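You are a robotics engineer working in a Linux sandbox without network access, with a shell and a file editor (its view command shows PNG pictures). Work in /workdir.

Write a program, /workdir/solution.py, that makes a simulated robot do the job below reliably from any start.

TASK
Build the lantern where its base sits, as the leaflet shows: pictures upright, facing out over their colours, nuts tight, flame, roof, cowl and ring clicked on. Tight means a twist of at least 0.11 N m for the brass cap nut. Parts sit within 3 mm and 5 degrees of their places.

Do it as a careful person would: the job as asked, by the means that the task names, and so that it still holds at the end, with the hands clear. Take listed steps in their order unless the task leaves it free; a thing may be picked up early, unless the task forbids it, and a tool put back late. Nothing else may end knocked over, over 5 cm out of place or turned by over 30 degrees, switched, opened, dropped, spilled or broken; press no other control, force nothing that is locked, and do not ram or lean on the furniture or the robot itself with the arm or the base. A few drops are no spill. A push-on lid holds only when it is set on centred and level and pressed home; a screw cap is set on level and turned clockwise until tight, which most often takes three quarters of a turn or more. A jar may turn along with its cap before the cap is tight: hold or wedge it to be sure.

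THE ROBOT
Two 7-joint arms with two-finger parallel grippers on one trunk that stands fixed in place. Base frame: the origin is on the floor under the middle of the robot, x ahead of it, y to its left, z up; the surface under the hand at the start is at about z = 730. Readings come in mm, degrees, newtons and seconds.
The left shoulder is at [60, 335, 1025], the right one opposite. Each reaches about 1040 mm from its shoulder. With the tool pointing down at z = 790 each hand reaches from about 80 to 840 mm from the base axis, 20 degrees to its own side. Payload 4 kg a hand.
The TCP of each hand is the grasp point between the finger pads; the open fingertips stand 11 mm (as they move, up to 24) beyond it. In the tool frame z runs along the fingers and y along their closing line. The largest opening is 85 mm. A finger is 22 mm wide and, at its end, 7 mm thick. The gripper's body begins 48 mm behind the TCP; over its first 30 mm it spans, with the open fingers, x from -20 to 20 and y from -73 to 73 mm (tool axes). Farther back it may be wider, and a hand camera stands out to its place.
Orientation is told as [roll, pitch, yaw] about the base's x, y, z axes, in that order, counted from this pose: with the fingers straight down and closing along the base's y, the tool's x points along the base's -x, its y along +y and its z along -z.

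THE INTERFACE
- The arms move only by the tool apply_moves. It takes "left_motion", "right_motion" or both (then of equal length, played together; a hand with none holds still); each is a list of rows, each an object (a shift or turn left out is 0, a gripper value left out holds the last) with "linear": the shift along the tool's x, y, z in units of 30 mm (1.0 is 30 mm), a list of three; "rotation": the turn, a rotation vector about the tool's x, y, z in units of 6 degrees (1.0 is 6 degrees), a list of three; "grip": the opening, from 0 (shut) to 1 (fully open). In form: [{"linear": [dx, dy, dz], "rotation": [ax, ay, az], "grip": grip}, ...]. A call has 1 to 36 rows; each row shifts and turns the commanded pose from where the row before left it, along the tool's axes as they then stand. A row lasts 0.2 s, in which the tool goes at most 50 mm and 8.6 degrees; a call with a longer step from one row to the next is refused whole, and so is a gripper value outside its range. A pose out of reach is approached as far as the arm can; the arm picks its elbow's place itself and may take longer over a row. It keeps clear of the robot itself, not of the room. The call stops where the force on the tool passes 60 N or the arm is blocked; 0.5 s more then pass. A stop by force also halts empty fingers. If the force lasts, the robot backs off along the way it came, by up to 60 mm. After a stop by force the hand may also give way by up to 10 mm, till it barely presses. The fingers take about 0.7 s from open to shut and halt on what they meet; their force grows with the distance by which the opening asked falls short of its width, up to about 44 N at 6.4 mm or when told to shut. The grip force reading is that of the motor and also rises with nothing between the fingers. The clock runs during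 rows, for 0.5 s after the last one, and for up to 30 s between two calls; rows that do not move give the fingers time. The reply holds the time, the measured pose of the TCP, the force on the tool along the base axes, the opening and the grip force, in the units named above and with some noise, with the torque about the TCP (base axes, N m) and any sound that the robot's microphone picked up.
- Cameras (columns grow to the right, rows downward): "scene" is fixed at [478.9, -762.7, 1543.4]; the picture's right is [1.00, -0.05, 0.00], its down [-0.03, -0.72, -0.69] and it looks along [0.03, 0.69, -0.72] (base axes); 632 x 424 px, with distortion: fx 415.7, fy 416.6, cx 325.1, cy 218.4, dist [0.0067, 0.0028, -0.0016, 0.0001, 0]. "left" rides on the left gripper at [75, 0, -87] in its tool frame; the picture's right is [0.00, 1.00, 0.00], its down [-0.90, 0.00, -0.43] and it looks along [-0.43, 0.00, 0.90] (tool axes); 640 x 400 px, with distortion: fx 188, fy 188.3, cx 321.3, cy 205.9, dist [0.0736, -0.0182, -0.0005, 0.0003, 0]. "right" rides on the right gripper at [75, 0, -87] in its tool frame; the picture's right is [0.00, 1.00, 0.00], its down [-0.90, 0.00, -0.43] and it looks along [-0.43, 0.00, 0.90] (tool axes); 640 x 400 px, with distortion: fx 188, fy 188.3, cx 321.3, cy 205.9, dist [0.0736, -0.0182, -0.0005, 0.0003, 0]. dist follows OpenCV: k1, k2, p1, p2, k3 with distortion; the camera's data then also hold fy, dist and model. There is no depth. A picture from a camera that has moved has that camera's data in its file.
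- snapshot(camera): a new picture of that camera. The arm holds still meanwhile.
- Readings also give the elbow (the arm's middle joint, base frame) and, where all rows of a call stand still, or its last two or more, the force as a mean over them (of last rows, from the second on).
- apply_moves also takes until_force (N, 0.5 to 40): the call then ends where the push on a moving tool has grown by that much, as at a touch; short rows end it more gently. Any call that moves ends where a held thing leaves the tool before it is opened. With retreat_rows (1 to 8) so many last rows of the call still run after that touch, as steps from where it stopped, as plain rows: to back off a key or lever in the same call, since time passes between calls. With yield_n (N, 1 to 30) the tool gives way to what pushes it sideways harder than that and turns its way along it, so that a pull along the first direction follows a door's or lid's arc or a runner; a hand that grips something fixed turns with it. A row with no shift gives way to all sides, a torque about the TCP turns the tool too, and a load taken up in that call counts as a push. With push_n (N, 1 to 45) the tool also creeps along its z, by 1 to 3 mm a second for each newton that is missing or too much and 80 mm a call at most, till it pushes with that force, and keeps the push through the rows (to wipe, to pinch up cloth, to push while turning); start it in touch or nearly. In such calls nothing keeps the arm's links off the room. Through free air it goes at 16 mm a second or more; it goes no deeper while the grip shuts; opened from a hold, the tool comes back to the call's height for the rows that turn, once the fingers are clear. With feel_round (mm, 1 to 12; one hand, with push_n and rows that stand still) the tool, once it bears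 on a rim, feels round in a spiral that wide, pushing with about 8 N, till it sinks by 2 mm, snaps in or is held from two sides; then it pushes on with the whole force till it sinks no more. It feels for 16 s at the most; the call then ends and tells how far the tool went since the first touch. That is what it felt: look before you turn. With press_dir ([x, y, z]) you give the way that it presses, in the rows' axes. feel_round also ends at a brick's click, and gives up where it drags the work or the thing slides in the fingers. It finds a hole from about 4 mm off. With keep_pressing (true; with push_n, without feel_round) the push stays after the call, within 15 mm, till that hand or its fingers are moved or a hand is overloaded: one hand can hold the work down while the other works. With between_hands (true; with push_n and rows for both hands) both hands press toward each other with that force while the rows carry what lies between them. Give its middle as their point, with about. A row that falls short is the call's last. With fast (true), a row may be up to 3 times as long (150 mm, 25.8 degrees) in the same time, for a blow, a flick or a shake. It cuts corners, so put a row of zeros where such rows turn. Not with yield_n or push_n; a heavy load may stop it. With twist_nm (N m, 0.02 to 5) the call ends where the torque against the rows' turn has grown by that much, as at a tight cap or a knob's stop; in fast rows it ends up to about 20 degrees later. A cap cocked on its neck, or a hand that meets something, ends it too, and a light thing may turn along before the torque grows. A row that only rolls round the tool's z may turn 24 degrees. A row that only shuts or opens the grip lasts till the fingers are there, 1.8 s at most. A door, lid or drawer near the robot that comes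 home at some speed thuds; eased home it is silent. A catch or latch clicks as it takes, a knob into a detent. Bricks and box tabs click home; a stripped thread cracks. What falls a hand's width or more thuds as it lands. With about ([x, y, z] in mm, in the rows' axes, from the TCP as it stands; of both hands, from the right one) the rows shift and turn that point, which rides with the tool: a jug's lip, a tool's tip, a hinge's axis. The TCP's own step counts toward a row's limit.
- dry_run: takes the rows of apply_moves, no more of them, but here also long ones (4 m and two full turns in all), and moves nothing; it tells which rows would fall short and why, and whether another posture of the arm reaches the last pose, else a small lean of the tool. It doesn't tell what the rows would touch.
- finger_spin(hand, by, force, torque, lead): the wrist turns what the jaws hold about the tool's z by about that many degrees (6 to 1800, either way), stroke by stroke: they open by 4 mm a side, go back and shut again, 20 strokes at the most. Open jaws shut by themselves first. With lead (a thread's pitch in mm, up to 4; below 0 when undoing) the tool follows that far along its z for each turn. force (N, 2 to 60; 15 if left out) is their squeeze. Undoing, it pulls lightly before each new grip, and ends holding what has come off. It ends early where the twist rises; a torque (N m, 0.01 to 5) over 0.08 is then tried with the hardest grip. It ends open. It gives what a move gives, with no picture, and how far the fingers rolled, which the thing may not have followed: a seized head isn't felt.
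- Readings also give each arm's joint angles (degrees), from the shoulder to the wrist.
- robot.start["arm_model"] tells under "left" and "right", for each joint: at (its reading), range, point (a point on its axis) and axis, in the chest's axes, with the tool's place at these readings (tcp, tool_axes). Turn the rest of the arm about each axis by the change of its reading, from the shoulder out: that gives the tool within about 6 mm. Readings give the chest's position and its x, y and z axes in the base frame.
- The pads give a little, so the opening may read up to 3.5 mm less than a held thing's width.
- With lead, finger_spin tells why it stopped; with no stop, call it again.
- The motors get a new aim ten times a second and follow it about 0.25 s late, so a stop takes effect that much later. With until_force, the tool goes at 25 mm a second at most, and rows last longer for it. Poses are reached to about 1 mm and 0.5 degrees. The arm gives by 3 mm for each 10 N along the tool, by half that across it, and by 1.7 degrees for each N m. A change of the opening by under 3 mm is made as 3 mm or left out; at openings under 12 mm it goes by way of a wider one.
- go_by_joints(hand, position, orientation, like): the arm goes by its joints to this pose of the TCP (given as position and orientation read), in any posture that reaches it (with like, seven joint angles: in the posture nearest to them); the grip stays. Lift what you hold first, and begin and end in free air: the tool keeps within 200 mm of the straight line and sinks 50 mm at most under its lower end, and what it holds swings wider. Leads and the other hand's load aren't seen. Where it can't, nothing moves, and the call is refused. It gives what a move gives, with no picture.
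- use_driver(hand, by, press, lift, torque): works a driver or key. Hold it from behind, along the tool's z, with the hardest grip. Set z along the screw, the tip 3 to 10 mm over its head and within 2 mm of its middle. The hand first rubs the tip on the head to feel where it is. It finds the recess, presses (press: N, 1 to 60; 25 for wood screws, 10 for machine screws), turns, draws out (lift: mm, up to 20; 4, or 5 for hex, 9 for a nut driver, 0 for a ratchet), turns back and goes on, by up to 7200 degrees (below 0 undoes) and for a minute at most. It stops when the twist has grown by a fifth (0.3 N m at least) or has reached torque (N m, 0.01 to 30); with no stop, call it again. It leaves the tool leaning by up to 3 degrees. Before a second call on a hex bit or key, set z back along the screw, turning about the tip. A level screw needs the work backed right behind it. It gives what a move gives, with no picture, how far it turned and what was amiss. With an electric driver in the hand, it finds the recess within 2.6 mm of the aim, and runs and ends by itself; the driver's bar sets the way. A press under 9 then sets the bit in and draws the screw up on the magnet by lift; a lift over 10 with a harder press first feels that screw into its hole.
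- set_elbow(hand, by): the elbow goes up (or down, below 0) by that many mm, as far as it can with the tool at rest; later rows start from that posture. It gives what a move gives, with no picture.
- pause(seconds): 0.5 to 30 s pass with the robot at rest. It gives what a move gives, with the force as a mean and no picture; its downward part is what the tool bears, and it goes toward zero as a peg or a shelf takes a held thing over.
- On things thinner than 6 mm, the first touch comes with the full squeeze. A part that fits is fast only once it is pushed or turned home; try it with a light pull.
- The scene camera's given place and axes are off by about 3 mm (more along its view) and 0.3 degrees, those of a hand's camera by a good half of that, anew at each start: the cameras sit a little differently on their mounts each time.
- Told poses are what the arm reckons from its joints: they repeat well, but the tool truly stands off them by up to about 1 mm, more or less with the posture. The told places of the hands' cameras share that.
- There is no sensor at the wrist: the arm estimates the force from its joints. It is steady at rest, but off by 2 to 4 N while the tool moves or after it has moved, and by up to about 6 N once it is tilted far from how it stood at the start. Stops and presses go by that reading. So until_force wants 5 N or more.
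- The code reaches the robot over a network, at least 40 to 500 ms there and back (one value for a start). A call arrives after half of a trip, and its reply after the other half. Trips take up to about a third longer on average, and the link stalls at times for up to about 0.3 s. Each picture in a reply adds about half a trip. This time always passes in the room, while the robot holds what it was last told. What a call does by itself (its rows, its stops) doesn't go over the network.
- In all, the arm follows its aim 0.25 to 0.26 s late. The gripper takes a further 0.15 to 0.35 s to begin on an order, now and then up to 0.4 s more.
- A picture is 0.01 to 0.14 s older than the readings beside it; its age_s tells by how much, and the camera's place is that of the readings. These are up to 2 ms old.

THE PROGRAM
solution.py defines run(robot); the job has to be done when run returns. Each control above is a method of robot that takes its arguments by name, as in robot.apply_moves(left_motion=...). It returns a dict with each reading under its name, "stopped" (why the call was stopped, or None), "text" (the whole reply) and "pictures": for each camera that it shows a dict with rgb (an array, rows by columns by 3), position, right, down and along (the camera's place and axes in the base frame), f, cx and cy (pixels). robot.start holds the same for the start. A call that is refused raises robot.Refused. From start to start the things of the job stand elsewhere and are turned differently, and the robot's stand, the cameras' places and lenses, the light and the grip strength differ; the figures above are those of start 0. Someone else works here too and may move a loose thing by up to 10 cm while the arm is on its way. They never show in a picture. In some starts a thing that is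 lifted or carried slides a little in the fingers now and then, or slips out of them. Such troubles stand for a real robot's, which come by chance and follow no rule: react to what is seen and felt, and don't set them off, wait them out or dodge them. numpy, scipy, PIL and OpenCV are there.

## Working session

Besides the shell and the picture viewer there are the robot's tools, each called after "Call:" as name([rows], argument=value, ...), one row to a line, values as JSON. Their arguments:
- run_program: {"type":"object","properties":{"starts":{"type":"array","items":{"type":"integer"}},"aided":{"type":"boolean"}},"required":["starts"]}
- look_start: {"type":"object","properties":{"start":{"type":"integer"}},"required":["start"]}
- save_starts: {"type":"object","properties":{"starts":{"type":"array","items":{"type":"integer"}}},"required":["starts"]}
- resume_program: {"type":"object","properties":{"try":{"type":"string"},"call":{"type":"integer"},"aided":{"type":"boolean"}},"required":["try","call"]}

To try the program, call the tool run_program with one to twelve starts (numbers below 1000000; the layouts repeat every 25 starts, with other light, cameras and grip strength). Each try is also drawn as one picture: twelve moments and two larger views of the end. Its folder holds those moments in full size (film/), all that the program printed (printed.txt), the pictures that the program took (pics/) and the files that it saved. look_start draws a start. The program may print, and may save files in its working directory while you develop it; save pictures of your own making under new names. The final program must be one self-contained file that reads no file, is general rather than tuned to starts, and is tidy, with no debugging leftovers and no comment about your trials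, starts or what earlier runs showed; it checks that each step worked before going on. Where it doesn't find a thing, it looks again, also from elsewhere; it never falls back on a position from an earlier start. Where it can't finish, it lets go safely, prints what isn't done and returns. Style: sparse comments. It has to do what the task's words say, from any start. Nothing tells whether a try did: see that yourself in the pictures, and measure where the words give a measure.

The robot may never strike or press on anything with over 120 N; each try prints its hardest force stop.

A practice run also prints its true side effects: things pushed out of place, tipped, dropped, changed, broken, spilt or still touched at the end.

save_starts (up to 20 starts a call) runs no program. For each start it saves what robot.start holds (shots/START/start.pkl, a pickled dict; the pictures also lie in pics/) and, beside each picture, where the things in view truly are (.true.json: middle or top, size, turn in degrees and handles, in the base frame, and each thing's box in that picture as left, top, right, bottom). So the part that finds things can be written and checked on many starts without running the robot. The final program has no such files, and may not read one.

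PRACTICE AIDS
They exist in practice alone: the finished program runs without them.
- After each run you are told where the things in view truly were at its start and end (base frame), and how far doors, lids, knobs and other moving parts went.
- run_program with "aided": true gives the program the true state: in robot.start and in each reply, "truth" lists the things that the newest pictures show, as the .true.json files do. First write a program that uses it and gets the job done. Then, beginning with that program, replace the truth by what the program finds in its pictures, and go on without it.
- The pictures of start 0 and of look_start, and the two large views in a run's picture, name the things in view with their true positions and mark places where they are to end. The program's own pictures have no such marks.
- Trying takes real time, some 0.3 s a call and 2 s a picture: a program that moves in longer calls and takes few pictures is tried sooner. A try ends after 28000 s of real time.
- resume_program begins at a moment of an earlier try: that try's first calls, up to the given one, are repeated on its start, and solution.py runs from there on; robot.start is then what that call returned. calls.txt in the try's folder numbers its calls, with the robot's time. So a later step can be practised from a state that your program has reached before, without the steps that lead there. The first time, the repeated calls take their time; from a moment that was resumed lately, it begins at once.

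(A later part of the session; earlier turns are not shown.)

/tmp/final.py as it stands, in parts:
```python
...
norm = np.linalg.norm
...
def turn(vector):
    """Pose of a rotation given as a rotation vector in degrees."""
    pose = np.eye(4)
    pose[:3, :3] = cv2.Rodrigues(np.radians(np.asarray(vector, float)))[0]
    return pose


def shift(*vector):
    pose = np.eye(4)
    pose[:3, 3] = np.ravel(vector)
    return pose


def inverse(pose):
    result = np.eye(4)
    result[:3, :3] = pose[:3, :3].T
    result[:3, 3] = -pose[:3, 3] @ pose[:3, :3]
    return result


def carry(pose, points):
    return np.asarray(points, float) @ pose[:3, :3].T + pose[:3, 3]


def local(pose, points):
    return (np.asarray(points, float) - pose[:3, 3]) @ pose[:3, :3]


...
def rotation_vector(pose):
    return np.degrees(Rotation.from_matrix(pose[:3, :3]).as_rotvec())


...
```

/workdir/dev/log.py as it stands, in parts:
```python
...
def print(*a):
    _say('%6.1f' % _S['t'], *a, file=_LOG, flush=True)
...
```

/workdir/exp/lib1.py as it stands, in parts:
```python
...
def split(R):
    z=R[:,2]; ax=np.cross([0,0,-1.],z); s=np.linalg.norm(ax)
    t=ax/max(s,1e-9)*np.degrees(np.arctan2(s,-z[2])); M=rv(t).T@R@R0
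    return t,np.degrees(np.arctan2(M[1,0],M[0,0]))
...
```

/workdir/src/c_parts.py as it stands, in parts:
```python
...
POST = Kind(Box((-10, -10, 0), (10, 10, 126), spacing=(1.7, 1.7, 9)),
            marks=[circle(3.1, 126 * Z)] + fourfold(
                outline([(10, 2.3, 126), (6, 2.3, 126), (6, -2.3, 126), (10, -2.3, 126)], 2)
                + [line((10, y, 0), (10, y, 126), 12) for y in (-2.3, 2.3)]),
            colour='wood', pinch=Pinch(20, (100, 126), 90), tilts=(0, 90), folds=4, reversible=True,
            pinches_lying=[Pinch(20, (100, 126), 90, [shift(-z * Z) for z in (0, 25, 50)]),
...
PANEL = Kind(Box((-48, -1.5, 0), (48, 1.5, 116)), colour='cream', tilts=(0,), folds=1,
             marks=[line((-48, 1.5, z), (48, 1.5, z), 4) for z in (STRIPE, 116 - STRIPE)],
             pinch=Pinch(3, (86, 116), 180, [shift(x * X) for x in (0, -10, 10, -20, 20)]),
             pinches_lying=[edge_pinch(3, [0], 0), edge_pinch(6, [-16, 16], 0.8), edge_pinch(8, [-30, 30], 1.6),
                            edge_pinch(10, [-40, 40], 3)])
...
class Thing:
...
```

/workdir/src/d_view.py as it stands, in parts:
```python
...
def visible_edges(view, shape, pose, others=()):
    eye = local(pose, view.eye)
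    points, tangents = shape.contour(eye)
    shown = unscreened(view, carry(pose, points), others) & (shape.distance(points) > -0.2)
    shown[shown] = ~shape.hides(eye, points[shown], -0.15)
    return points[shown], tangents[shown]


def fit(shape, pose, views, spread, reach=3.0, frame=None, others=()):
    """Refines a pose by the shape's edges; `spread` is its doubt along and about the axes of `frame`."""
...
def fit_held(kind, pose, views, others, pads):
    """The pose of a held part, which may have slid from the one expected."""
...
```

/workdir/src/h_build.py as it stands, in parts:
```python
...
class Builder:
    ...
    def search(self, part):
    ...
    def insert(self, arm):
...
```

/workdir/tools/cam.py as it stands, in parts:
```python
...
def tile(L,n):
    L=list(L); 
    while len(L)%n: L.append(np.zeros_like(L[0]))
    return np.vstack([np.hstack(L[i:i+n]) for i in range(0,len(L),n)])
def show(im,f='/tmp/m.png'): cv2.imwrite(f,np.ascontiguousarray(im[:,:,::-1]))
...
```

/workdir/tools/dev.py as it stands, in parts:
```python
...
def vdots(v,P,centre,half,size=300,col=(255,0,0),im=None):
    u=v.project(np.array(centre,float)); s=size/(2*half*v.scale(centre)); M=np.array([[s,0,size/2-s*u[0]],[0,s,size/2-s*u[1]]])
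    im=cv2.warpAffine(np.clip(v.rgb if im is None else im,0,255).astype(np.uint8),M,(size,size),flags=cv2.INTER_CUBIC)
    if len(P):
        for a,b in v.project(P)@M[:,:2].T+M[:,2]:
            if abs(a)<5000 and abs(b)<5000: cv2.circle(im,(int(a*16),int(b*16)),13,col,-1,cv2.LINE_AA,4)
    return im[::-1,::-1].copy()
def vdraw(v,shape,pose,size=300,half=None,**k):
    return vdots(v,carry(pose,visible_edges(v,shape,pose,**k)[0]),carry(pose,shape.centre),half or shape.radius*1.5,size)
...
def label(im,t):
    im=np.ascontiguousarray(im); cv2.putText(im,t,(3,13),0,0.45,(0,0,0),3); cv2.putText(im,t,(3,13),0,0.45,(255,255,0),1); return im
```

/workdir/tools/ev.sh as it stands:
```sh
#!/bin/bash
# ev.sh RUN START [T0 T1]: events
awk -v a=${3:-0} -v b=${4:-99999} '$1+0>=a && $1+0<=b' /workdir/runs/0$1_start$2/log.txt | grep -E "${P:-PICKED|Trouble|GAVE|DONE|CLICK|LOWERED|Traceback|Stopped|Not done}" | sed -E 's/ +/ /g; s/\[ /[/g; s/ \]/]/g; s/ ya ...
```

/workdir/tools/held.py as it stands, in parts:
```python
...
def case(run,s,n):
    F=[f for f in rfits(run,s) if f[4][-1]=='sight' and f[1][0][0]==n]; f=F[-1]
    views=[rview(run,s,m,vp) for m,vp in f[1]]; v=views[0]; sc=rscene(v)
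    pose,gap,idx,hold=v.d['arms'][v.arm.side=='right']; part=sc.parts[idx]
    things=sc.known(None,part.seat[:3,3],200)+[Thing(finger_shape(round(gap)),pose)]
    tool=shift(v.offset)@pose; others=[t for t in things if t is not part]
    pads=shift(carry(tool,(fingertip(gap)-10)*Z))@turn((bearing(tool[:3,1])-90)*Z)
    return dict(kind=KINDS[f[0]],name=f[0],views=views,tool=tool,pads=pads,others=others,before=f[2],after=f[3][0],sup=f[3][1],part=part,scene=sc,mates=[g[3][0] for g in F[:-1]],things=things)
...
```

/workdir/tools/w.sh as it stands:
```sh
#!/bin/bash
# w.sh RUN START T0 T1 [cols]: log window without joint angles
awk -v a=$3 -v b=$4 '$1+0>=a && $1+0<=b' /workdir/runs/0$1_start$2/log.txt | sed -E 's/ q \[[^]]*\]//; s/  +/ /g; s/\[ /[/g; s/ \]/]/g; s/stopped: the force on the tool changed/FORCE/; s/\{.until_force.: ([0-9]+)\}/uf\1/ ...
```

```bash
cd /workdir && cat > /tmp/a.py <<'E'
import sys; sys.path.insert(0,'/workdir/tools')
from held import *
L=[]
for n in (94,98,112):
    c=case(27,800,n)
    for v in c['views']:
        L.append(label(vdraw(v,PANEL,c['after'],size=520,half=80,others=c['others']),str(v.n)))
    print(n,'hold',(inverse(c['tool'])@c['after'])[:3,3],rotation_vector(inverse(c['tool'])@c['after']))
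    for sp in [(1.5,3,1.5,3,1.5,3)]:
        p=c['after']
        for r in (6,3,1.5):
            p,s=fit(PANEL,p,c['views'],sp,r,c['pads'],c['others'])
        print('  free',s,p[:3,3]-c['after'][:3,3],rotation_vector(p@inverse(c['after'])))
show(tile(L,3))
E
OMP_NUM_THREADS=1 python /tmp/a.py
```

```text
94 hold [-29.89  -0.44 112.83] [-178.22   -0.26  -24.18]
  free 0.4615065398136688 [-0.68  1.58 -0.93] [ 0.16  0.99 -2.03]
98 hold [-29.64  -1.2  112.83] [-177.93   -0.52  -24.43]
  free 0.5947122173357501 [-2.22 -2.1   2.23] [-0.8   1.09  0.56]
112 hold [-29.85  -1.09 124.  ] [-178.35   -0.56  -21.76]
  free 0.631216865116526 [ 0.6   0.08 -0.12] [ 0.11 -0.07  0.68]
```

View /tmp/m.png

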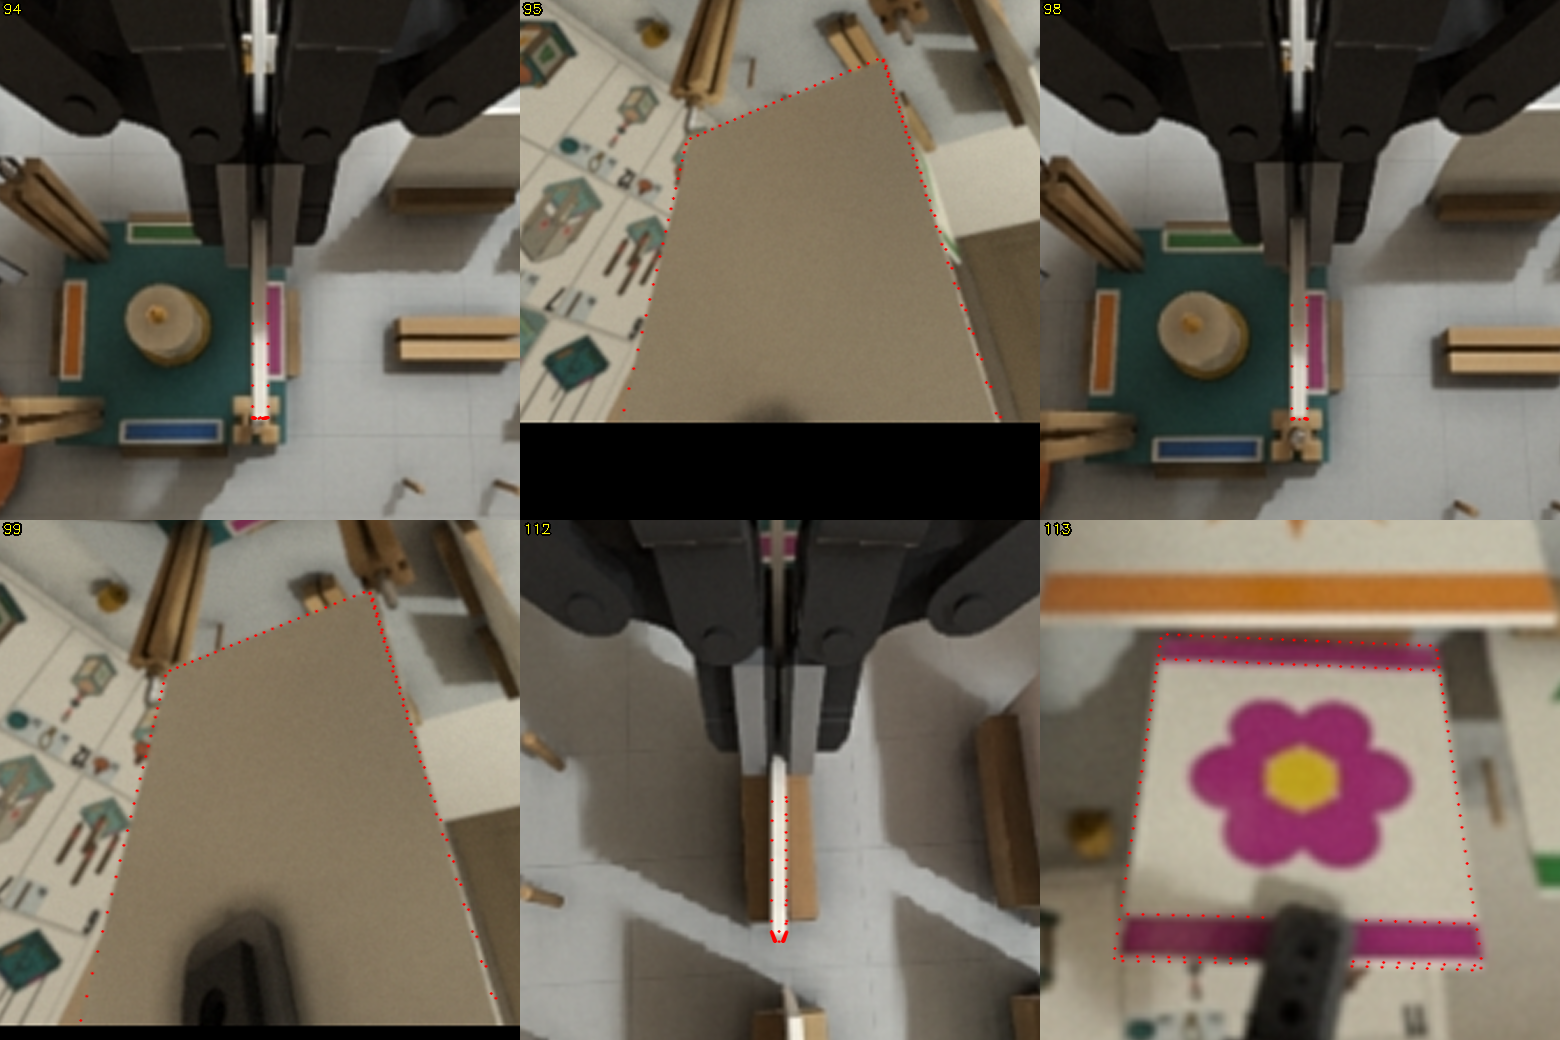

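```bash
cd /workdir && cat > /tmp/a.py <<'E'
import sys; sys.path.insert(0,'/workdir/tools')
from held import *
c0=case(27,800,94); h0=inverse(c0['tool'])@c0['before']
def rel(c,p):
    base=c['tool']@h0; d=inverse(c['pads'])@p@inverse(base)@c['pads']
    return '%s %s foot %s'%(d[:3,3].round(1),rotation_vector(d).round(1),(p[:3,3]-base[:3,3]).round(1))
for n in (94,96,98,100,102,104,106,108,110,112):
    c=case(27,800,n); V=c['views']; base=c['tool']@h0
    sup=lambda p: fit(PANEL,p,V,[0.01]*6,1,others=c['others'])[1]
    print(n,'run  ',rel(c,c['after']),'%.2f'%sup(c['after']),'eye',local(c['after'],V[1].eye).round())
    p=fit_held(PANEL,base,V,c['others'],c['pads']); print('   fresh',rel(c,p),'%.2f'%sup(p))
    R=[]
    for z in range(-12,3,2):
        for t in (-3,-1.5,0):
            q=c['pads']@shift(z*Z)@turn(t*Y*np.sign(c['pads'][1,1] if abs(c['pads'][1,1])>0.5 else -1))@inverse(c['pads'])@base
            for _ in range(2): q,s=fit(PANEL,q,V,(1.5,0.1,1.5,0.1,1.5,0.1),3.5,c['pads'],c['others'])
            R.append((s,rel(c,q)))
    R.sort(reverse=True); print('   best ',R[0][1],'%.2f'%R[0][0],'| 5th',R[4][1],'%.2f'%R[4][0])
E
OMP_NUM_THREADS=1 python /tmp/a.py
```

```text
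94 run   [ 0.3 -0.2 -7.3] [-0.2  2.5 -0.1] foot [ 4.   0.5 -7.3] 0.56 eye [ -69. -115.  115.]
   fresh [ 0.3 -0.2 -7.3] [-0.2  2.5 -0.1] foot [ 4.   0.5 -7.3] 0.56
   best  [ 0.2  0.  -6.6] [-0.   1.7  0. ] foot [ 2.6  0.  -6.6] 0.55 | 5th [ 0.3  0.  -6.6] [-0.   1.7  0. ] foot [ 2.7  0.  -6.6] 0.55
96 run   [ 0.2 -0.4 -7.2] [-0.4  2.4 -0.1] foot [ 3.8  1.  -7.4] 0.50 eye [ -69. -115.  129.]
   fresh [ 0.6  0.  -5. ] [0.2 1.3 0.2] foot [ 1.7 -0.3 -5.1] 0.56
   best  [ 0.6 -0.  -5.8] [0.1 1.4 0. ] foot [ 1.7 -0.1 -5.9] 0.55 | 5th [ 0.6 -0.  -5.9] [0.  1.4 0. ] foot [ 1.8 -0.  -6. ] 0.55
98 run   [ 0.  -0.4 -7.2] [-0.4  2.4 -0.3] foot [ 3.9  1.2 -7.4] 0.45 eye [ -68. -115.  128.]
   fresh [ 0.4  0.2 -5. ] [0.2 1.3 0.1] foot [ 1.7 -0.5 -5.1] 0.54
   best  [ 0.5  0.1 -5.8] [ 0.   1.5 -0. ] foot [ 2.  -0.1 -5.9] 0.54 | 5th [ 0.5  0.1 -5.8] [ 0.   1.5 -0.1] foot [ 2.  -0.1 -6. ] 0.53
100 run   [ 0.5 -0.5 -7. ] [-0.5  2.8 -0.3] foot [ 4.2  1.3 -7.1] 0.52 eye [ -67. -115.  129.]
   fresh [ 0.1  0.1 -4.7] [0.2 1.2 0.1] foot [ 1.9 -0.3 -4.8] 0.57
   best  [ 0.1  0.  -5.4] [0.1 1.3 0. ] foot [ 2.  -0.1 -5.5] 0.54 | 5th [ 0.1  0.  -5.3] [0.1 1.3 0. ] foot [ 2.  -0.2 -5.4] 0.53
102 run   [ 0.3 -0.5 -7.1] [-0.4  2.5 -0.3] foot [ 3.9  1.2 -7.3] 0.54 eye [ -69. -114.  127.]
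   fresh [ 0.5 -0.1 -6.4] [-0.1  2.6  0. ] foot [ 3.8  0.2 -6.6] 0.52
   best  [ 0.4  0.1 -6. ] [ 0.1  1.3 -0. ] foot [ 1.8 -0.2 -6.1] 0.50 | 5th [ 0.3  0.1 -6. ] [ 0.1  1.3 -0.1] foot [ 1.8 -0.2 -6.2] 0.50
104 run   [  0.3  -0.6 -15.3] [-0.4  2.7 -0.3] foot [  4.2   1.3 -15.5] 0.47 eye [ -70. -115.  136.]
   fresh [ 0.   0.1 -4.8] [0.2 1.  0.1] foot [ 1.6 -0.4 -4.9] 0.52
   best  [ 0.2 -0.  -5.7] [0.  1.2 0. ] foot [ 1.8 -0.  -5.8] 0.52 | 5th [ 0.1  0.  -5.6] [0.  1.1 0. ] foot [ 1.7 -0.1 -5.7] 0.52
106 run   [ -0.2  -0.6 -15.3] [-0.5  2.5 -0.3] foot [  4.4   1.5 -15.5] 0.44 eye [ -68. -115.  129.]
   fresh [-0.   0.  -5.2] [0.1 1.1 0.2] foot [ 1.9 -0.2 -5.3] 0.57
   best  [-0.1 -0.  -5.7] [0.  1.1 0. ] foot [ 2.  -0.  -5.8] 0.58 | 5th [-0.1 -0.  -5.8] [-0.   1.1  0. ] foot [ 2.   0.1 -5.9] 0.57
108 run   [ 0.8 -0.9 -7.9] [-0.6  2.9 -0.3] foot [ 4.  2. -8.] 0.56 eye [ -67. -116.  121.]
   fresh [ 0.1 -0.2 -5. ] [0.2 1.  0.3] foot [ 1.6 -0.1 -5.1] 0.53
   best  [ 0.2 -0.2 -5.7] [-0.   1.2  0.1] foot [ 1.8  0.2 -5.8] 0.52 | 5th [ 0.2 -0.2 -5.6] [0.  1.2 0.1] foot [ 1.8  0.2 -5.7] 0.52
110 run   [  0.2  -0.5 -18.1] [-0.3  4.1 -0.4] foot [ -1.1   6.6 -18.3] 0.57 eye [  1. 215. 190.]
   fresh [ -0.7  -0.1 -18.7] [-0.   3.5  0.2] foot [ -0.2   6.7 -18.9] 0.60
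   best  [-1.6 -0.  -7.3] [-0.   2.7  0. ] foot [-0.1  6.1 -7.5] 0.46 | 5th [ 0.5 -0.1 -7.3] [-0.1  3.9  0.1] foot [-0.2  6.  -7.5] 0.45
112 run   [  0.6  -0.4 -18. ] [-0.4  4.1 -0.3] foot [ -0.7   6.3 -18.4] 0.61 eye [-13. 215. 208.]
   fresh [  0.6  -0.1 -18.3] [-0.1  4.3  0.1] foot [  0.1   6.6 -18.7] 0.61
   best  [ 0.9 -0.1 -7.1] [-0.1  4.2  0.1] foot [ 0.1  6.2 -7.5] 0.50 | 5th [ 0.8 -0.1 -7.2] [-0.1  4.2  0.1] foot [ 0.2  6.2 -7.5] 0.49
```

```bash
cd /workdir && cat > /tmp/a.py <<'E'
import glob,re,numpy as np,collections
for f in sorted(glob.glob('/workdir/runs/02[137]_start*/log.txt')):
    run=f.split('/')[-2]; seq=[]; cur=None
    for l in open(f):
        if 'PICKED' in l: cur=dict(name=l.split('PICKED')[1].split(' cost')[0],t=l.split()[0],d=None,p=[]); seq.append(cur)
        if (m:=re.search(r'held (\w+) \[(\d+).*sup ([\d.]+) d \[(.*?)\] rot \[(.*?)\]',l)) and cur and cur['d'] is None: cur['d']=np.array(m[4].split(),float); cur['r']=np.array(m[5].split(),float); cur['n']=m[2]; cur['k']=m[1]; cur['sup']=m[3]
        if (m:=re.search(r'LOWERED .* proud ([-\d.]+)',l)) and cur: cur['p'].append(float(m[1]))
    for c in seq:
        if c['d'] is not None and c['k']!='FRAME' and (np.linalg.norm(c['d'])>3 or len(c['p'])>(1 if c['k']=='PANEL' else 2)): print(run,c['t'],c['name'],c['n'],c['sup'],c['d'],c['r'],c['p'][:9])
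E
python /tmp/a.py
```

```text
021_start400 775.2  flower panel left 88 0.60 [ 1.7 -0.   0.1] [ 0.  -0.4 -0.1] [117.9, 0.4]
021_start403 1334.5  flower panel left 131 0.54 [1.4 0.2 0.1] [-0.1 -0.6 -0. ] [4.2, 4.2]
021_start403 1422.8  wave panel left 139 0.67 [-0.4 -6.7 -1.3] [-3.   0.2  0.1] [119.0, 1.2]
021_start404 819.2  post left 89 0.52 [ -0.4  -0.8 -17.7] [-0.1  0.1 -0. ] [0.3]
021_start404 986.6  wave panel left 104 0.71 [ 0.1 -4.8 -2.1] [-2.9 -0.  -0.1] [1.0]
021_start404 1043.3  sun panel left 109 0.59 [0.1 0.2 0.2] [ 0.1 -0.3 -0.1] [118.4, 118.6, 0.3]
021_start404 1116.1  leaf panel left 118 0.69 [  0.2  -0.3 -11.6] [-0.6 -0.1  0.2] [117.6, -0.0]
021_start405 757.8  flower panel left 87 0.57 [1.6 0.3 0.3] [ 0.1 -0.6 -0.1] [117.6, 118.1, 0.7]
021_start406 990.3  sun panel left 98 0.63 [ -0.1   0.1 -14.4] [-0.1  0.5  0.1] [0.8]
021_start409 1057.5  sun panel left 106 0.70 [1.2 0.9 0.1] [ 0.3 -0.2  0.1] [118.0, 118.3, 0.7]
021_start412 777.4  post left 83 0.53 [  1.6   1.1 -19.5] [ 0.4 -0.3 -0.2] [1.2]
021_start416 757.6  flower panel left 84 0.62 [ 1.1 -0.2  0.2] [-0.  -0.4 -0.1] [118.2, 0.4]
021_start416 825.3  wave panel left 91 0.70 [-0.9 -0.3  0.2] [ 0.   0.3 -0.2] [118.6, 0.9]
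023_start600 987.4  wave panel left 93 0.65 [-3.6  0.7  3.2] [ 0.3  1.9 -0.3] [121.2, 121.3, 121.5, 121.2, 121.3, 121.4, 121.4, 121.1, 15.1]
023_start601 1196.1  sun panel right 112 0.67 [-0.5  0.   0. ] [-0.   0.2 -0. ] [7.4, 0.7]
023_start605 865.0  sun panel left 91 0.61 [1.3 0.3 0.4] [ 0.  -0.2 -0.1] [118.4, 0.6]
023_start614 918.4  wave panel left 100 0.63 [ 0.  -0.8  0.1] [-0.1 -0.  -0. ] [117.9, 0.1]
023_start615 699.2  post left 85 0.54 [  1.1   0.2 -18. ] [ 0.1 -0.1 -0. ] [2.4]
023_start615 958.3  sun panel left 110 0.64 [ 2.1  0.8 -9. ] [ 0.2 -1.   0.2] [0.4]
023_start615 2337.8  cowl right 172 0.62 [-0.5 -0.1  5.5] [-0.5  0.8  0. ] [1.6]
023_start622 795.4  wave panel left 90 0.65 [-0.2  2.8  0.6] [0.2 0.  0.1] [118.5, 1.2]
023_start624 490.8  battery right 58 0.51 [-0.3 -0.1 -5.5] [-0.1  0.2  0. ] [-0.6]
023_start624 763.0  post left 80 0.48 [-0.3  0.2  7. ] [ 0.   1.3 -0. ] [7.2, 7.2, -0.4]
023_start624 906.6  post left 92 0.53 [ -0.2  -0.1 -23.1] [-0.1  0.1  0.1] [1.1]
023_start624 1025.1  wave panel left 102 0.63 [ 0.4 -0.7 -1. ] [ 0.1 -0.1  0.1] [117.0, -1.1]
023_start624 1160.5  leaf panel left 114 0.64 [-0.1 -0.1  0.2] [-0.  0.  0.] [3.9, 0.7]
027_start800 856.4  flower panel left 94 0.56 [ 4.   0.5 -7.3] [ 0.2 -2.5 -0.1] [117.1, 116.2, 116.8, 115.9, 116.1, 108.3, 107.9, 118.3, 21.3]
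027_start804 870.3  flower panel left 95 0.51 [0.9 0.4 0.3] [ 0.1 -0.6 -0. ] [118.2, 118.3, 1.0]
027_start805 617.5  post left 66 0.53 [  0.7   0.4 -19.8] [ 0.2 -0.3 -0. ] [1.3]
027_start805 669.0  post left 71 0.54 [-0.2 -2.5 -2. ] [-1.1  0.2 -0. ] [3.2, 3.1, 0.6]
027_start805 989.2  leaf panel left 98 0.57 [ 0.5 -0.8  0.3] [-0.4 -0.1 -0. ] [3.4, 0.3]
027_start808 513.1  flame top right 57 0.57 [ 0.2 -0.2 -5.2] [-0.9 -0.2  0. ] [1.6]
027_start808 826.4  flower panel left 82 0.55 [  1.2   0.3 -19.3] [ 0.1 -0.8 -0. ] [0.4]
027_start809 828.1  flower panel left 91 0.57 [1.1 0.1 0.1] [-0.1 -0.4 -0. ] [7.6, 0.5]
027_start810 904.3  wave panel left 95 0.72 [-0.3  0.1  1.7] [0.1 0.  0. ] [119.4, 119.5, 119.3, 119.4, 119.0, 119.4, 119.3, 1.4]
027_start818 897.4  sun panel left 91 0.61 [ 0.6 -0.2 -0.2] [-0.1 -0.2 -0. ] [118.4, 0.4]
027_start820 656.9  post left 72 0.45 [-1.7 -0.2 -3.5] [-0.1  0.2 -0.1] [128.9, -2.9]
027_start820 906.4  wave panel left 92 0.65 [ 0.1 -4.1 -3.5] [-2.3 -0.   0. ] [1.2]
027_start820 966.2  sun panel left 97 0.63 [ 0.5  0.2 -0.1] [-0.  0.  0.] [5.2, 0.2]
027_start821 2500.5  ring left 179 0.54 [ 0.1 -0.4 -3.4] [ 0. -0.  0.] [1.1]
027_start822 1018.0  wave panel left 118 0.63 [-0.1 -0.8 -4.3] [-1.2  0.1 -0.3] [118.4, 117.8, 0.5]
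027_start822 1109.8  sun panel left 127 0.54 [  2.6   0.7 -22.2] [ 0.3 -0.7 -0. ] [0.2]
```

```bash
cd /workdir && tools/w.sh 27 809 1935 2010 200 | cut -c1-200; tools/ev.sh 27 809 1960 4000; grep FOUND runs/027_start809/log.txt | grep nut;  grep SITE runs/027_start809/log.txt | cut -c1-80
```

```text
1936.7 l inspect 18 [417.1 230.1 767.9] [-0.1 -20. 180.] F [0. 1.3 0.9] g 85.3 0.1
1941.5 l inspect 18 [441.3 230.9 793.3] [0.1 -20. 89.9] F [-0.7 1.3 -0.3] g 85.3 0.0
1944.7 l inspect 10 [477.3 292. 766.3] [-0.4 0. 59.9] F [0.3 -0.4 -0.1] g 85.3 0.0
1944.7 recognise cap nut [144, 145, 146] [439.6 230.2 740.5] score 0.65 [439.7 230.9 741.4] tilt 89 cpu 1
1944.7 LOCATED cap nut [439.7 230.9 741.4] cpu 1 
1951.7 l move 18 [451. 525.5 998.6] [-0.1 0.1 179.8] F [-1.9 -2.4 0.9] g 85.3 0.0
1958.6 r move 30 [427.7 228. 803.5] [0. -23. 13.7] F [-2. 0.5 0.2] g 38.9 0.0
1958.6 fit NUT [147] sup 0.45 d [-0.8 -0.2 -0.] rot [-0. 0. -0.4] -> [448.4 232.9 741.2] t89.0@-167 off
1959.9 r pick 2 [426.3 228.2 786.5] [0. -23. 13.1] F [-1.7 1.1 -0.7] g 38.9 0.0
1961.6 r pick 5 uf7 [428.2 227.2 761.5] [0. -23. 13.1] F [-2.3 0.2 0.2] g 38.9 0.0
1962.7 r pick 2 [428. 229. 761.5] [0.1 -23.1 13.1] F [-1.3 -0.5 0.4] g 38.9 0.0
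1963.8 r pick 2 [428.1 229.1 759.4] [0.1 -23.1 13.1] F [-1.6 0. 0.6] g 38.9 0.1
1964.9 r pick 2 [427.4 228.2 758.5] [0.1 -23.1 13.1] F [-1.5 0.2 -0.8] g 38.9 0.1
1966.4 r pick 1 [428.7 228.4 758.9] [0.1 -23.2 13.1] F [-1.7 1.8 2.6] g 20.4 45.6
1968.0 r lift 5 [427.9 227.9 798.8] [0.1 -23.1 13.1] F [-0.6 -0.1 1.4] g 0.0 36.6 heard: thud stopped in row 5 (right hand): the held thing left the tool; the commanded pose is now the measured one
1968.0 Trouble: the cap nut slipped out.
1974.9 r move 30 [449.2 -525.5 999.8] [0.1 -0.1 -179.7] F [-0.9 0.2 1.5] g 0.0 37.3
1978.6 l inspect 14 [462.6 230.8 820.6] [-0.4 -19.9 179.9] F [-1.9 0.7 -1.1] g 85.3 0.0
1983.4 l inspect 18 [440. 207.8 820.6] [-0.1 -20. 89.8] F [0.7 0.6 0.9] g 85.3 0.0
1985.9 l inspect 6 [440.8 299.7 837.8] [-0.4 -0.1 90.] F [-1. -1.2 -0.9] g 85.3 0.0
1985.9 recognise cap nut [148, 149, 150] [438.8 230.7 741.4] score 0.26 [421.5 248.6 740.1] tilt 89 cpu 1
1985.9 recognise cap nut [150, 149, 148] [400.5 109.1 749.1] score 0.31 [388.6 94. 740.2] tilt 90 cpu 1
1990.8 l move 9 [471.1 133.4 936.8] [0. 0.1 90.] F [-0.8 1.2 1.4] g 85.3 0.0
1993.6 l move 8 [461.9 284.1 937.3] [0. 9.9 89.7] F [-1.1 0. -0.5] g 85.3 0.1
1996.5 l move 9 [562.1 423.8 937.8] [-0.1 14.9 119.7] F [-2.4 0.8 -1.7] g 85.3 0.1
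2000.5 l move 14 [721.7 262.7 947.6] [0.1 30.1 179.6] F [-0.5 0.2 -0.5] g 85.3 0.0
2003.5 l move 9 [741.3 82.5 947.3] [0. 34.9 179.6] F [-0.1 0.9 -0.4] g 85.3 0.1
2006.9 l move 11 [471.2 73.3 967.8] [-0.3 10.1 179.8] F [0.5 -0.6 -1.1] g 85.3 0.0
1968.0 Trouble: the cap nut slipped out.
2452.4 Trouble: the cap nut cannot be made out.
2950.8 Trouble: the cap nut cannot be made out.
3448.4 Trouble: the cap nut cannot be made out.
3692.2 Trouble: the robot refused a move: it found no way there; nothing moved.
3893.3 Trouble: the right arm was held up.
3893.3 GAVE UP cap nut the cap nut could not be fitted
 103.0 FOUND cap nut [ 567.5 -162.8  749.2] 0
 103.0 FOUND cap nut [660.5 -76.  748.5] 1
 103.0 FOUND cap nut [518.3 375.7 748.4] 0
 103.0 FOUND cap nut [439.6 230.2 740.5] 90
 103.0 SITE [660.5  24.1 758.7] t0.0@0 yaw 0.04 [(array([ 0.3, -0. , -0.1]), arr
```

```bash
cd /workdir && awk '$1+0>1985 && $1+0<2460' runs/027_start809/log.txt | grep recognise | sed -E 's/ +/ /g' | awk '{for(i=1;i<=NF;i++) if($i=="score" && $(i+1)>0.40) print}' | cut -c1-150; grep -l "cannot be made out" runs/*/log.txt runs/*/printed.txt; echo; P='PICKED|Trouble|LOWERED|held|SIGHT|fit' C=170 tools/ev.sh 27 810 800 1020
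```

```text
2106.9 recognise cap nut [177, 174, 170] [590.5 8.1 769.1] score 0.64 [599.9 9.7 769.1] tilt 89 cpu 2
2265.5 recognise cap nut [205, 201, 208] [590.5 38.1 769.1] score 0.60 [599.6 42.5 769.1] tilt 89 cpu 2
2265.5 recognise cap nut [208, 201, 205] [590.5 8.1 769.1] score 0.64 [599.9 9.8 769.1] tilt 89 cpu 2
2428.8 recognise cap nut [239, 232, 236] [590.5 8.1 769.1] score 0.59 [599.7 9.7 769.1] tilt 89 cpu 2
runs/013_start0/log.txt
runs/013_start11/log.txt
runs/013_start2/log.txt
runs/013_start23/log.txt
runs/015_start9/log.txt
runs/016_start105/log.txt
runs/017_start201/log.txt
runs/017_start207/log.txt
runs/017_start209/log.txt
runs/021_start409/log.txt
runs/022_start501/log.txt
runs/022_start510/log.txt
runs/027_start809/log.txt

 802.9 fit PANEL [86] sup 0.77 d [0. -0.9 0.] rot [0. 0.1 0.1] -> [664.9 163.8 738.] t0.1@-14 off
 812.6 PICKED flower panel left cost 0.9 width 3 open 21 lean 18->18 
 824.0 fit POST [87, 88] sup 0.52 d [0.3 -0.1 0.3] rot [0.3 -0.4 -0.1] -> [715. 29.6 750.3] t0.5@-147 off [-0.8 -0.1 0.4] [-0.3 0.1 -1.1]
 824.0 fit POST [87, 88] sup 0.50 d [-0.4 0.1 0.] rot [-0.2 -0. -0.3] -> [604.3 29.9 750.] t0.2@107 off [-0.8 -0.1 0.4] [-0.3 0.1 -1.1]
 824.0 held PANEL [87, 88] sup 0.63 d [0.8 0.5 1.2] rot [0.2 -0.5 0.2] off [-0.8 -0.1 0.4] [-0.3 0.1 -1.1] cpu 1
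 824.0 SIGHT flower panel part [660.8 30.2 907.1] t0.4@175 seat [659.9 29.7 757.5] t0.0@0 yaw 0.1/-0.7 
 844.3 LOWERED flower panel proud 1.5 
 847.6 fit PANEL [89, 90] sup 0.62 d [1.1 -1.5 5.6] rot [-0.2 -0.3 -0.8]
 847.6 Trouble: the flower panel is not seen in its seat.
 894.8 fit PANEL [94] sup 0.60 d [-1. -0.4 0.] rot [-0. 0.8 1.2] -> [559. 279.4 738.] t0.8@1 off
 904.3 PICKED wave panel left cost 2.5 width 3 open 21 lean 36->36 
 919.8 fit POST [95, 96] sup 0.54 d [-0.1 0.6 -0.] rot [0. 0. -0.] -> [714.5 -79.8 750.] t0.0@-3 off [-0.8 0.3 -0.3] [-0.3 -0.3 -1.]
 919.8 fit POST [95, 96] sup 0.46 d [0.1 -0.2 -0.] rot [0.1 0.1 0.2] -> [714.8 29.4 750.] t0.1@-37 off [-0.8 0.3 -0.3] [-0.3 -0.3 -1.]
 919.8 held PANEL [95, 96] sup 0.72 d [-0.3 0.1 1.7] rot [0.1 0. 0.] off [-0.8 0.3 -0.3] [-0.3 -0.3 -1.] cpu 1
 919.8 SIGHT wave panel part [715.3 -25.2 906.5] t0.5@-74 seat [715.6 -25.6 758.3] t0.0@0 yaw -89.4/-90.3 
 930.9 LOWERED wave panel proud 119.4 
 932.8 fit POST [97, 98] sup 0.53 d [-0.1 0.5 -0.] rot [-0.1 -0. 0.1] -> [714.5 -79.9 750.] t0.1@104 off [-0.7 0.5 -0.3] [-0.1 -0.3 -1.1]
 932.8 fit POST [97, 98] sup 0.47 d [0.2 -0. 0.1] rot [-0. 0.2 0.6] -> [714.9 29.6 750.] t0.2@5 off [-0.7 0.5 -0.3] [-0.1 -0.3 -1.1]
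 932.8 held PANEL [97, 98] sup 0.69 d [-0. -0.2 0.1] rot [0.1 -0.1 -0.] off [-0.7 0.5 -0.3] [-0.1 -0.3 -1.1] cpu 1
 932.8 SIGHT wave panel part [715.3 -25.4 884.4] t0.1@5 seat [715.6 -25.5 758.3] t0.0@0 yaw -90.4/-90.6 
 941.3 LOWERED wave panel proud 119.5 
 944.2 fit POST [99, 100] sup 0.52 d [-0.2 0.5 0.] rot [-0.1 -0. 0.1] -> [714.4 -79.9 750.] t0.1@95 off [-0.8 0.1 -0.4] [-0.1 -0.3 -1.1]
 944.2 fit POST [99, 100] sup 0.45 d [0.2 -0. 0.1] rot [0. 0.2 0.2] -> [714.9 29.6 750.1] t0.2@-2 off [-0.8 0.1 -0.4] [-0.1 -0.3 -1.1]
 944.2 held PANEL [99, 100] sup 0.68 d [0. 0.8 -0.1] rot [0.2 -0. 0.1] off [-0.8 0.1 -0.4] [-0.1 -0.3 -1.1] cpu 1
 944.2 SIGHT wave panel part [715.8 -25. 885.1] t0.4@120 seat [715.6 -25.2 758.4] t0.0@0 yaw -90.3/-90.6 
 953.0 LOWERED wave panel proud 119.3 
 955.0 fit POST [101, 102] sup 0.52 d [-0.2 0.4 -0.] rot [-0.1 0. 0.7] -> [714.4 -79.9 750.] t0.1@74 off [-0.8 0.5 0.2] [-0.1 -0.2 -1.]
 955.0 fit POST [101, 102] sup 0.47 d [0.1 -0. 0.1] rot [0. 0.2 0.2] -> [714.9 29.6 750.] t0.2@-4 off [-0.8 0.5 0.2] [-0.1 -0.2 -1.]
 955.0 held PANEL [101, 102] sup 0.67 d [0.1 -0.4 -0.2] rot [0. 0. 0.1] off [-0.8 0.5 0.2] [-0.1 -0.2 -1.] cpu 1
 955.0 SIGHT wave panel part [717.7 -25.4 883.8] t0.4@-132 seat [715.6 -25.5 757.8] t0.0@0 yaw -90.6/-90.6 
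 965.8 LOWERED wave panel proud 119.4 
 967.8 fit POST [103, 104] sup 0.56 d [-0.2 0.5 0.1] rot [-0. 0. -0.2] -> [714.4 -79.9 750.1] t0.0@27 off [-0.7 0.2 -0.3] [-0.1 -0.2 -1.2]
 967.8 fit POST [103, 104] sup 0.45 d [0.2 -0.1 0.] rot [0. 0.2 -0.] -> [714.9 29.5 750.] t0.2@-6 off [-0.7 0.2 -0.3] [-0.1 -0.2 -1.2]
 967.8 held PANEL [103, 104] sup 0.68 d [-0.1 0.2 0.1] rot [-0. -0. -0.1] off [-0.7 0.2 -0.3] [-0.1 -0.2 -1.2] cpu 1
 967.8 SIGHT wave panel part [715.1 -25.9 883.2] t0.1@4 seat [715.6 -25.4 758.2] t0.0@0 yaw -90.8/-90.5 
 978.4 LOWERED wave panel proud 119.0 
 980.4 fit POST [105, 106] sup 0.52 d [-0.2 0.5 -0.] rot [0. -0. -0.3] -> [714.4 -79.9 750.] t0.0@-149 off [-0.9 0.3 -0.2] [-0.1 -0.3 -1.]
 980.4 fit POST [105, 106] sup 0.45 d [0.2 -0.1 0.1] rot [-0.1 0.1 0.7] -> [714.9 29.5 750.] t0.1@34 off [-0.9 0.3 -0.2] [-0.1 -0.3 -1.]
 980.4 held PANEL [105, 106] sup 0.68 d [0.3 -0.3 0.1] rot [-0. 0. 0.1] off [-0.9 0.3 -0.2] [-0.1 -0.3 -1.] cpu 1
 980.4 SIGHT wave panel part [715.8 -26.1 883.6] t0.2@65 seat [715.8 -25.5 758.2] t0.0@0 yaw -90.3/-90.5 
 988.7 LOWERED wave panel proud 119.4 
 991.6 fit POST [107, 108] sup 0.56 d [-0. 0.4 -0.] rot [-0.1 -0.1 -0.] -> [714.6 -80. 750.] t0.1@134 off [-1. 0.4 -0.2] [-0.2 -0.2 -1.1]
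 991.6 fit POST [107, 108] sup 0.48 d [0.2 -0.1 0.1] rot [0. 0.2 0.1] -> [714.9 29.5 750.] t0.2@-11 off [-1. 0.4 -0.2] [-0.2 -0.2 -1.1]
 991.6 held PANEL [107, 108] sup 0.68 d [-0.2 -0.2 -0.1] rot [-0. -0. -0.1] off [-1. 0.4 -0.2] [-0.2 -0.2 -1.1] cpu 1
 991.6 SIGHT wave panel part [716. -24.1 884.3] t0.4@-58 seat [715.8 -25.5 758.2] t0.0@0 yaw -90.8/-90.6 
1002.0 LOWERED wave panel proud 119.3 
1004.9 fit POST [109, 110] sup 0.50 d [-0.1 0.5 0.] rot [0. -0. -0.2] -> [714.5 -79.9 750.] t0.0@-163 off [-0.7 0.2 -0.3] [-0. -0.1 -1.2]
1004.9 fit POST [109, 110] sup 0.45 d [0.2 -0.1 0.1] rot [-0. 0.2 0.4] -> [714.9 29.6 750.1] t0.2@4 off [-0.7 0.2 -0.3] [-0. -0.1 -1.2]
1004.9 held PANEL [109, 110] sup 0.67 d [0. 0.4 0.1] rot [0.1 0. -0.] off [-0.7 0.2 -0.3] [-0. -0.1 -1.2] cpu 1
1004.9 SIGHT wave panel part [716.5 -25.9 884.4] t0.2@66 seat [715.6 -25.3 758.3] t0.0@0 yaw -90.2/-90.6 
```

```bash
cd /workdir && cat > /tmp/a.py <<'E'
import sys; sys.path.insert(0,'/workdir/tools')
from held import *
L=[]
for r,s,n in ((27,810,97),(23,600,95),(27,804,95)):
    c=case(r,s,n)
    for v in c['views']:
        P=np.vstack([carry(p,visible_edges(v,k,p,others=o)[0]) for k,p,o in [(PANEL,c['after'],c['others'])]+[(POST,m,[Thing(PANEL,c['after'])]) for m in c['mates']]])
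        L.append(label(vdots(v,P,carry(c['after'],30*Z),85,520),'%d %d'%(s,v.n)))
    print(local(c['after'],c['views'][1].eye))
show(tile(L[::2]+L[1::2],3))
E
OMP_NUM_THREADS=1 python /tmp/a.py
```

```text
[  87.54 -150.2   154.4 ]
[  -0.13 -169.15  150.  ]
[ -67.65 -113.58  105.08]
```

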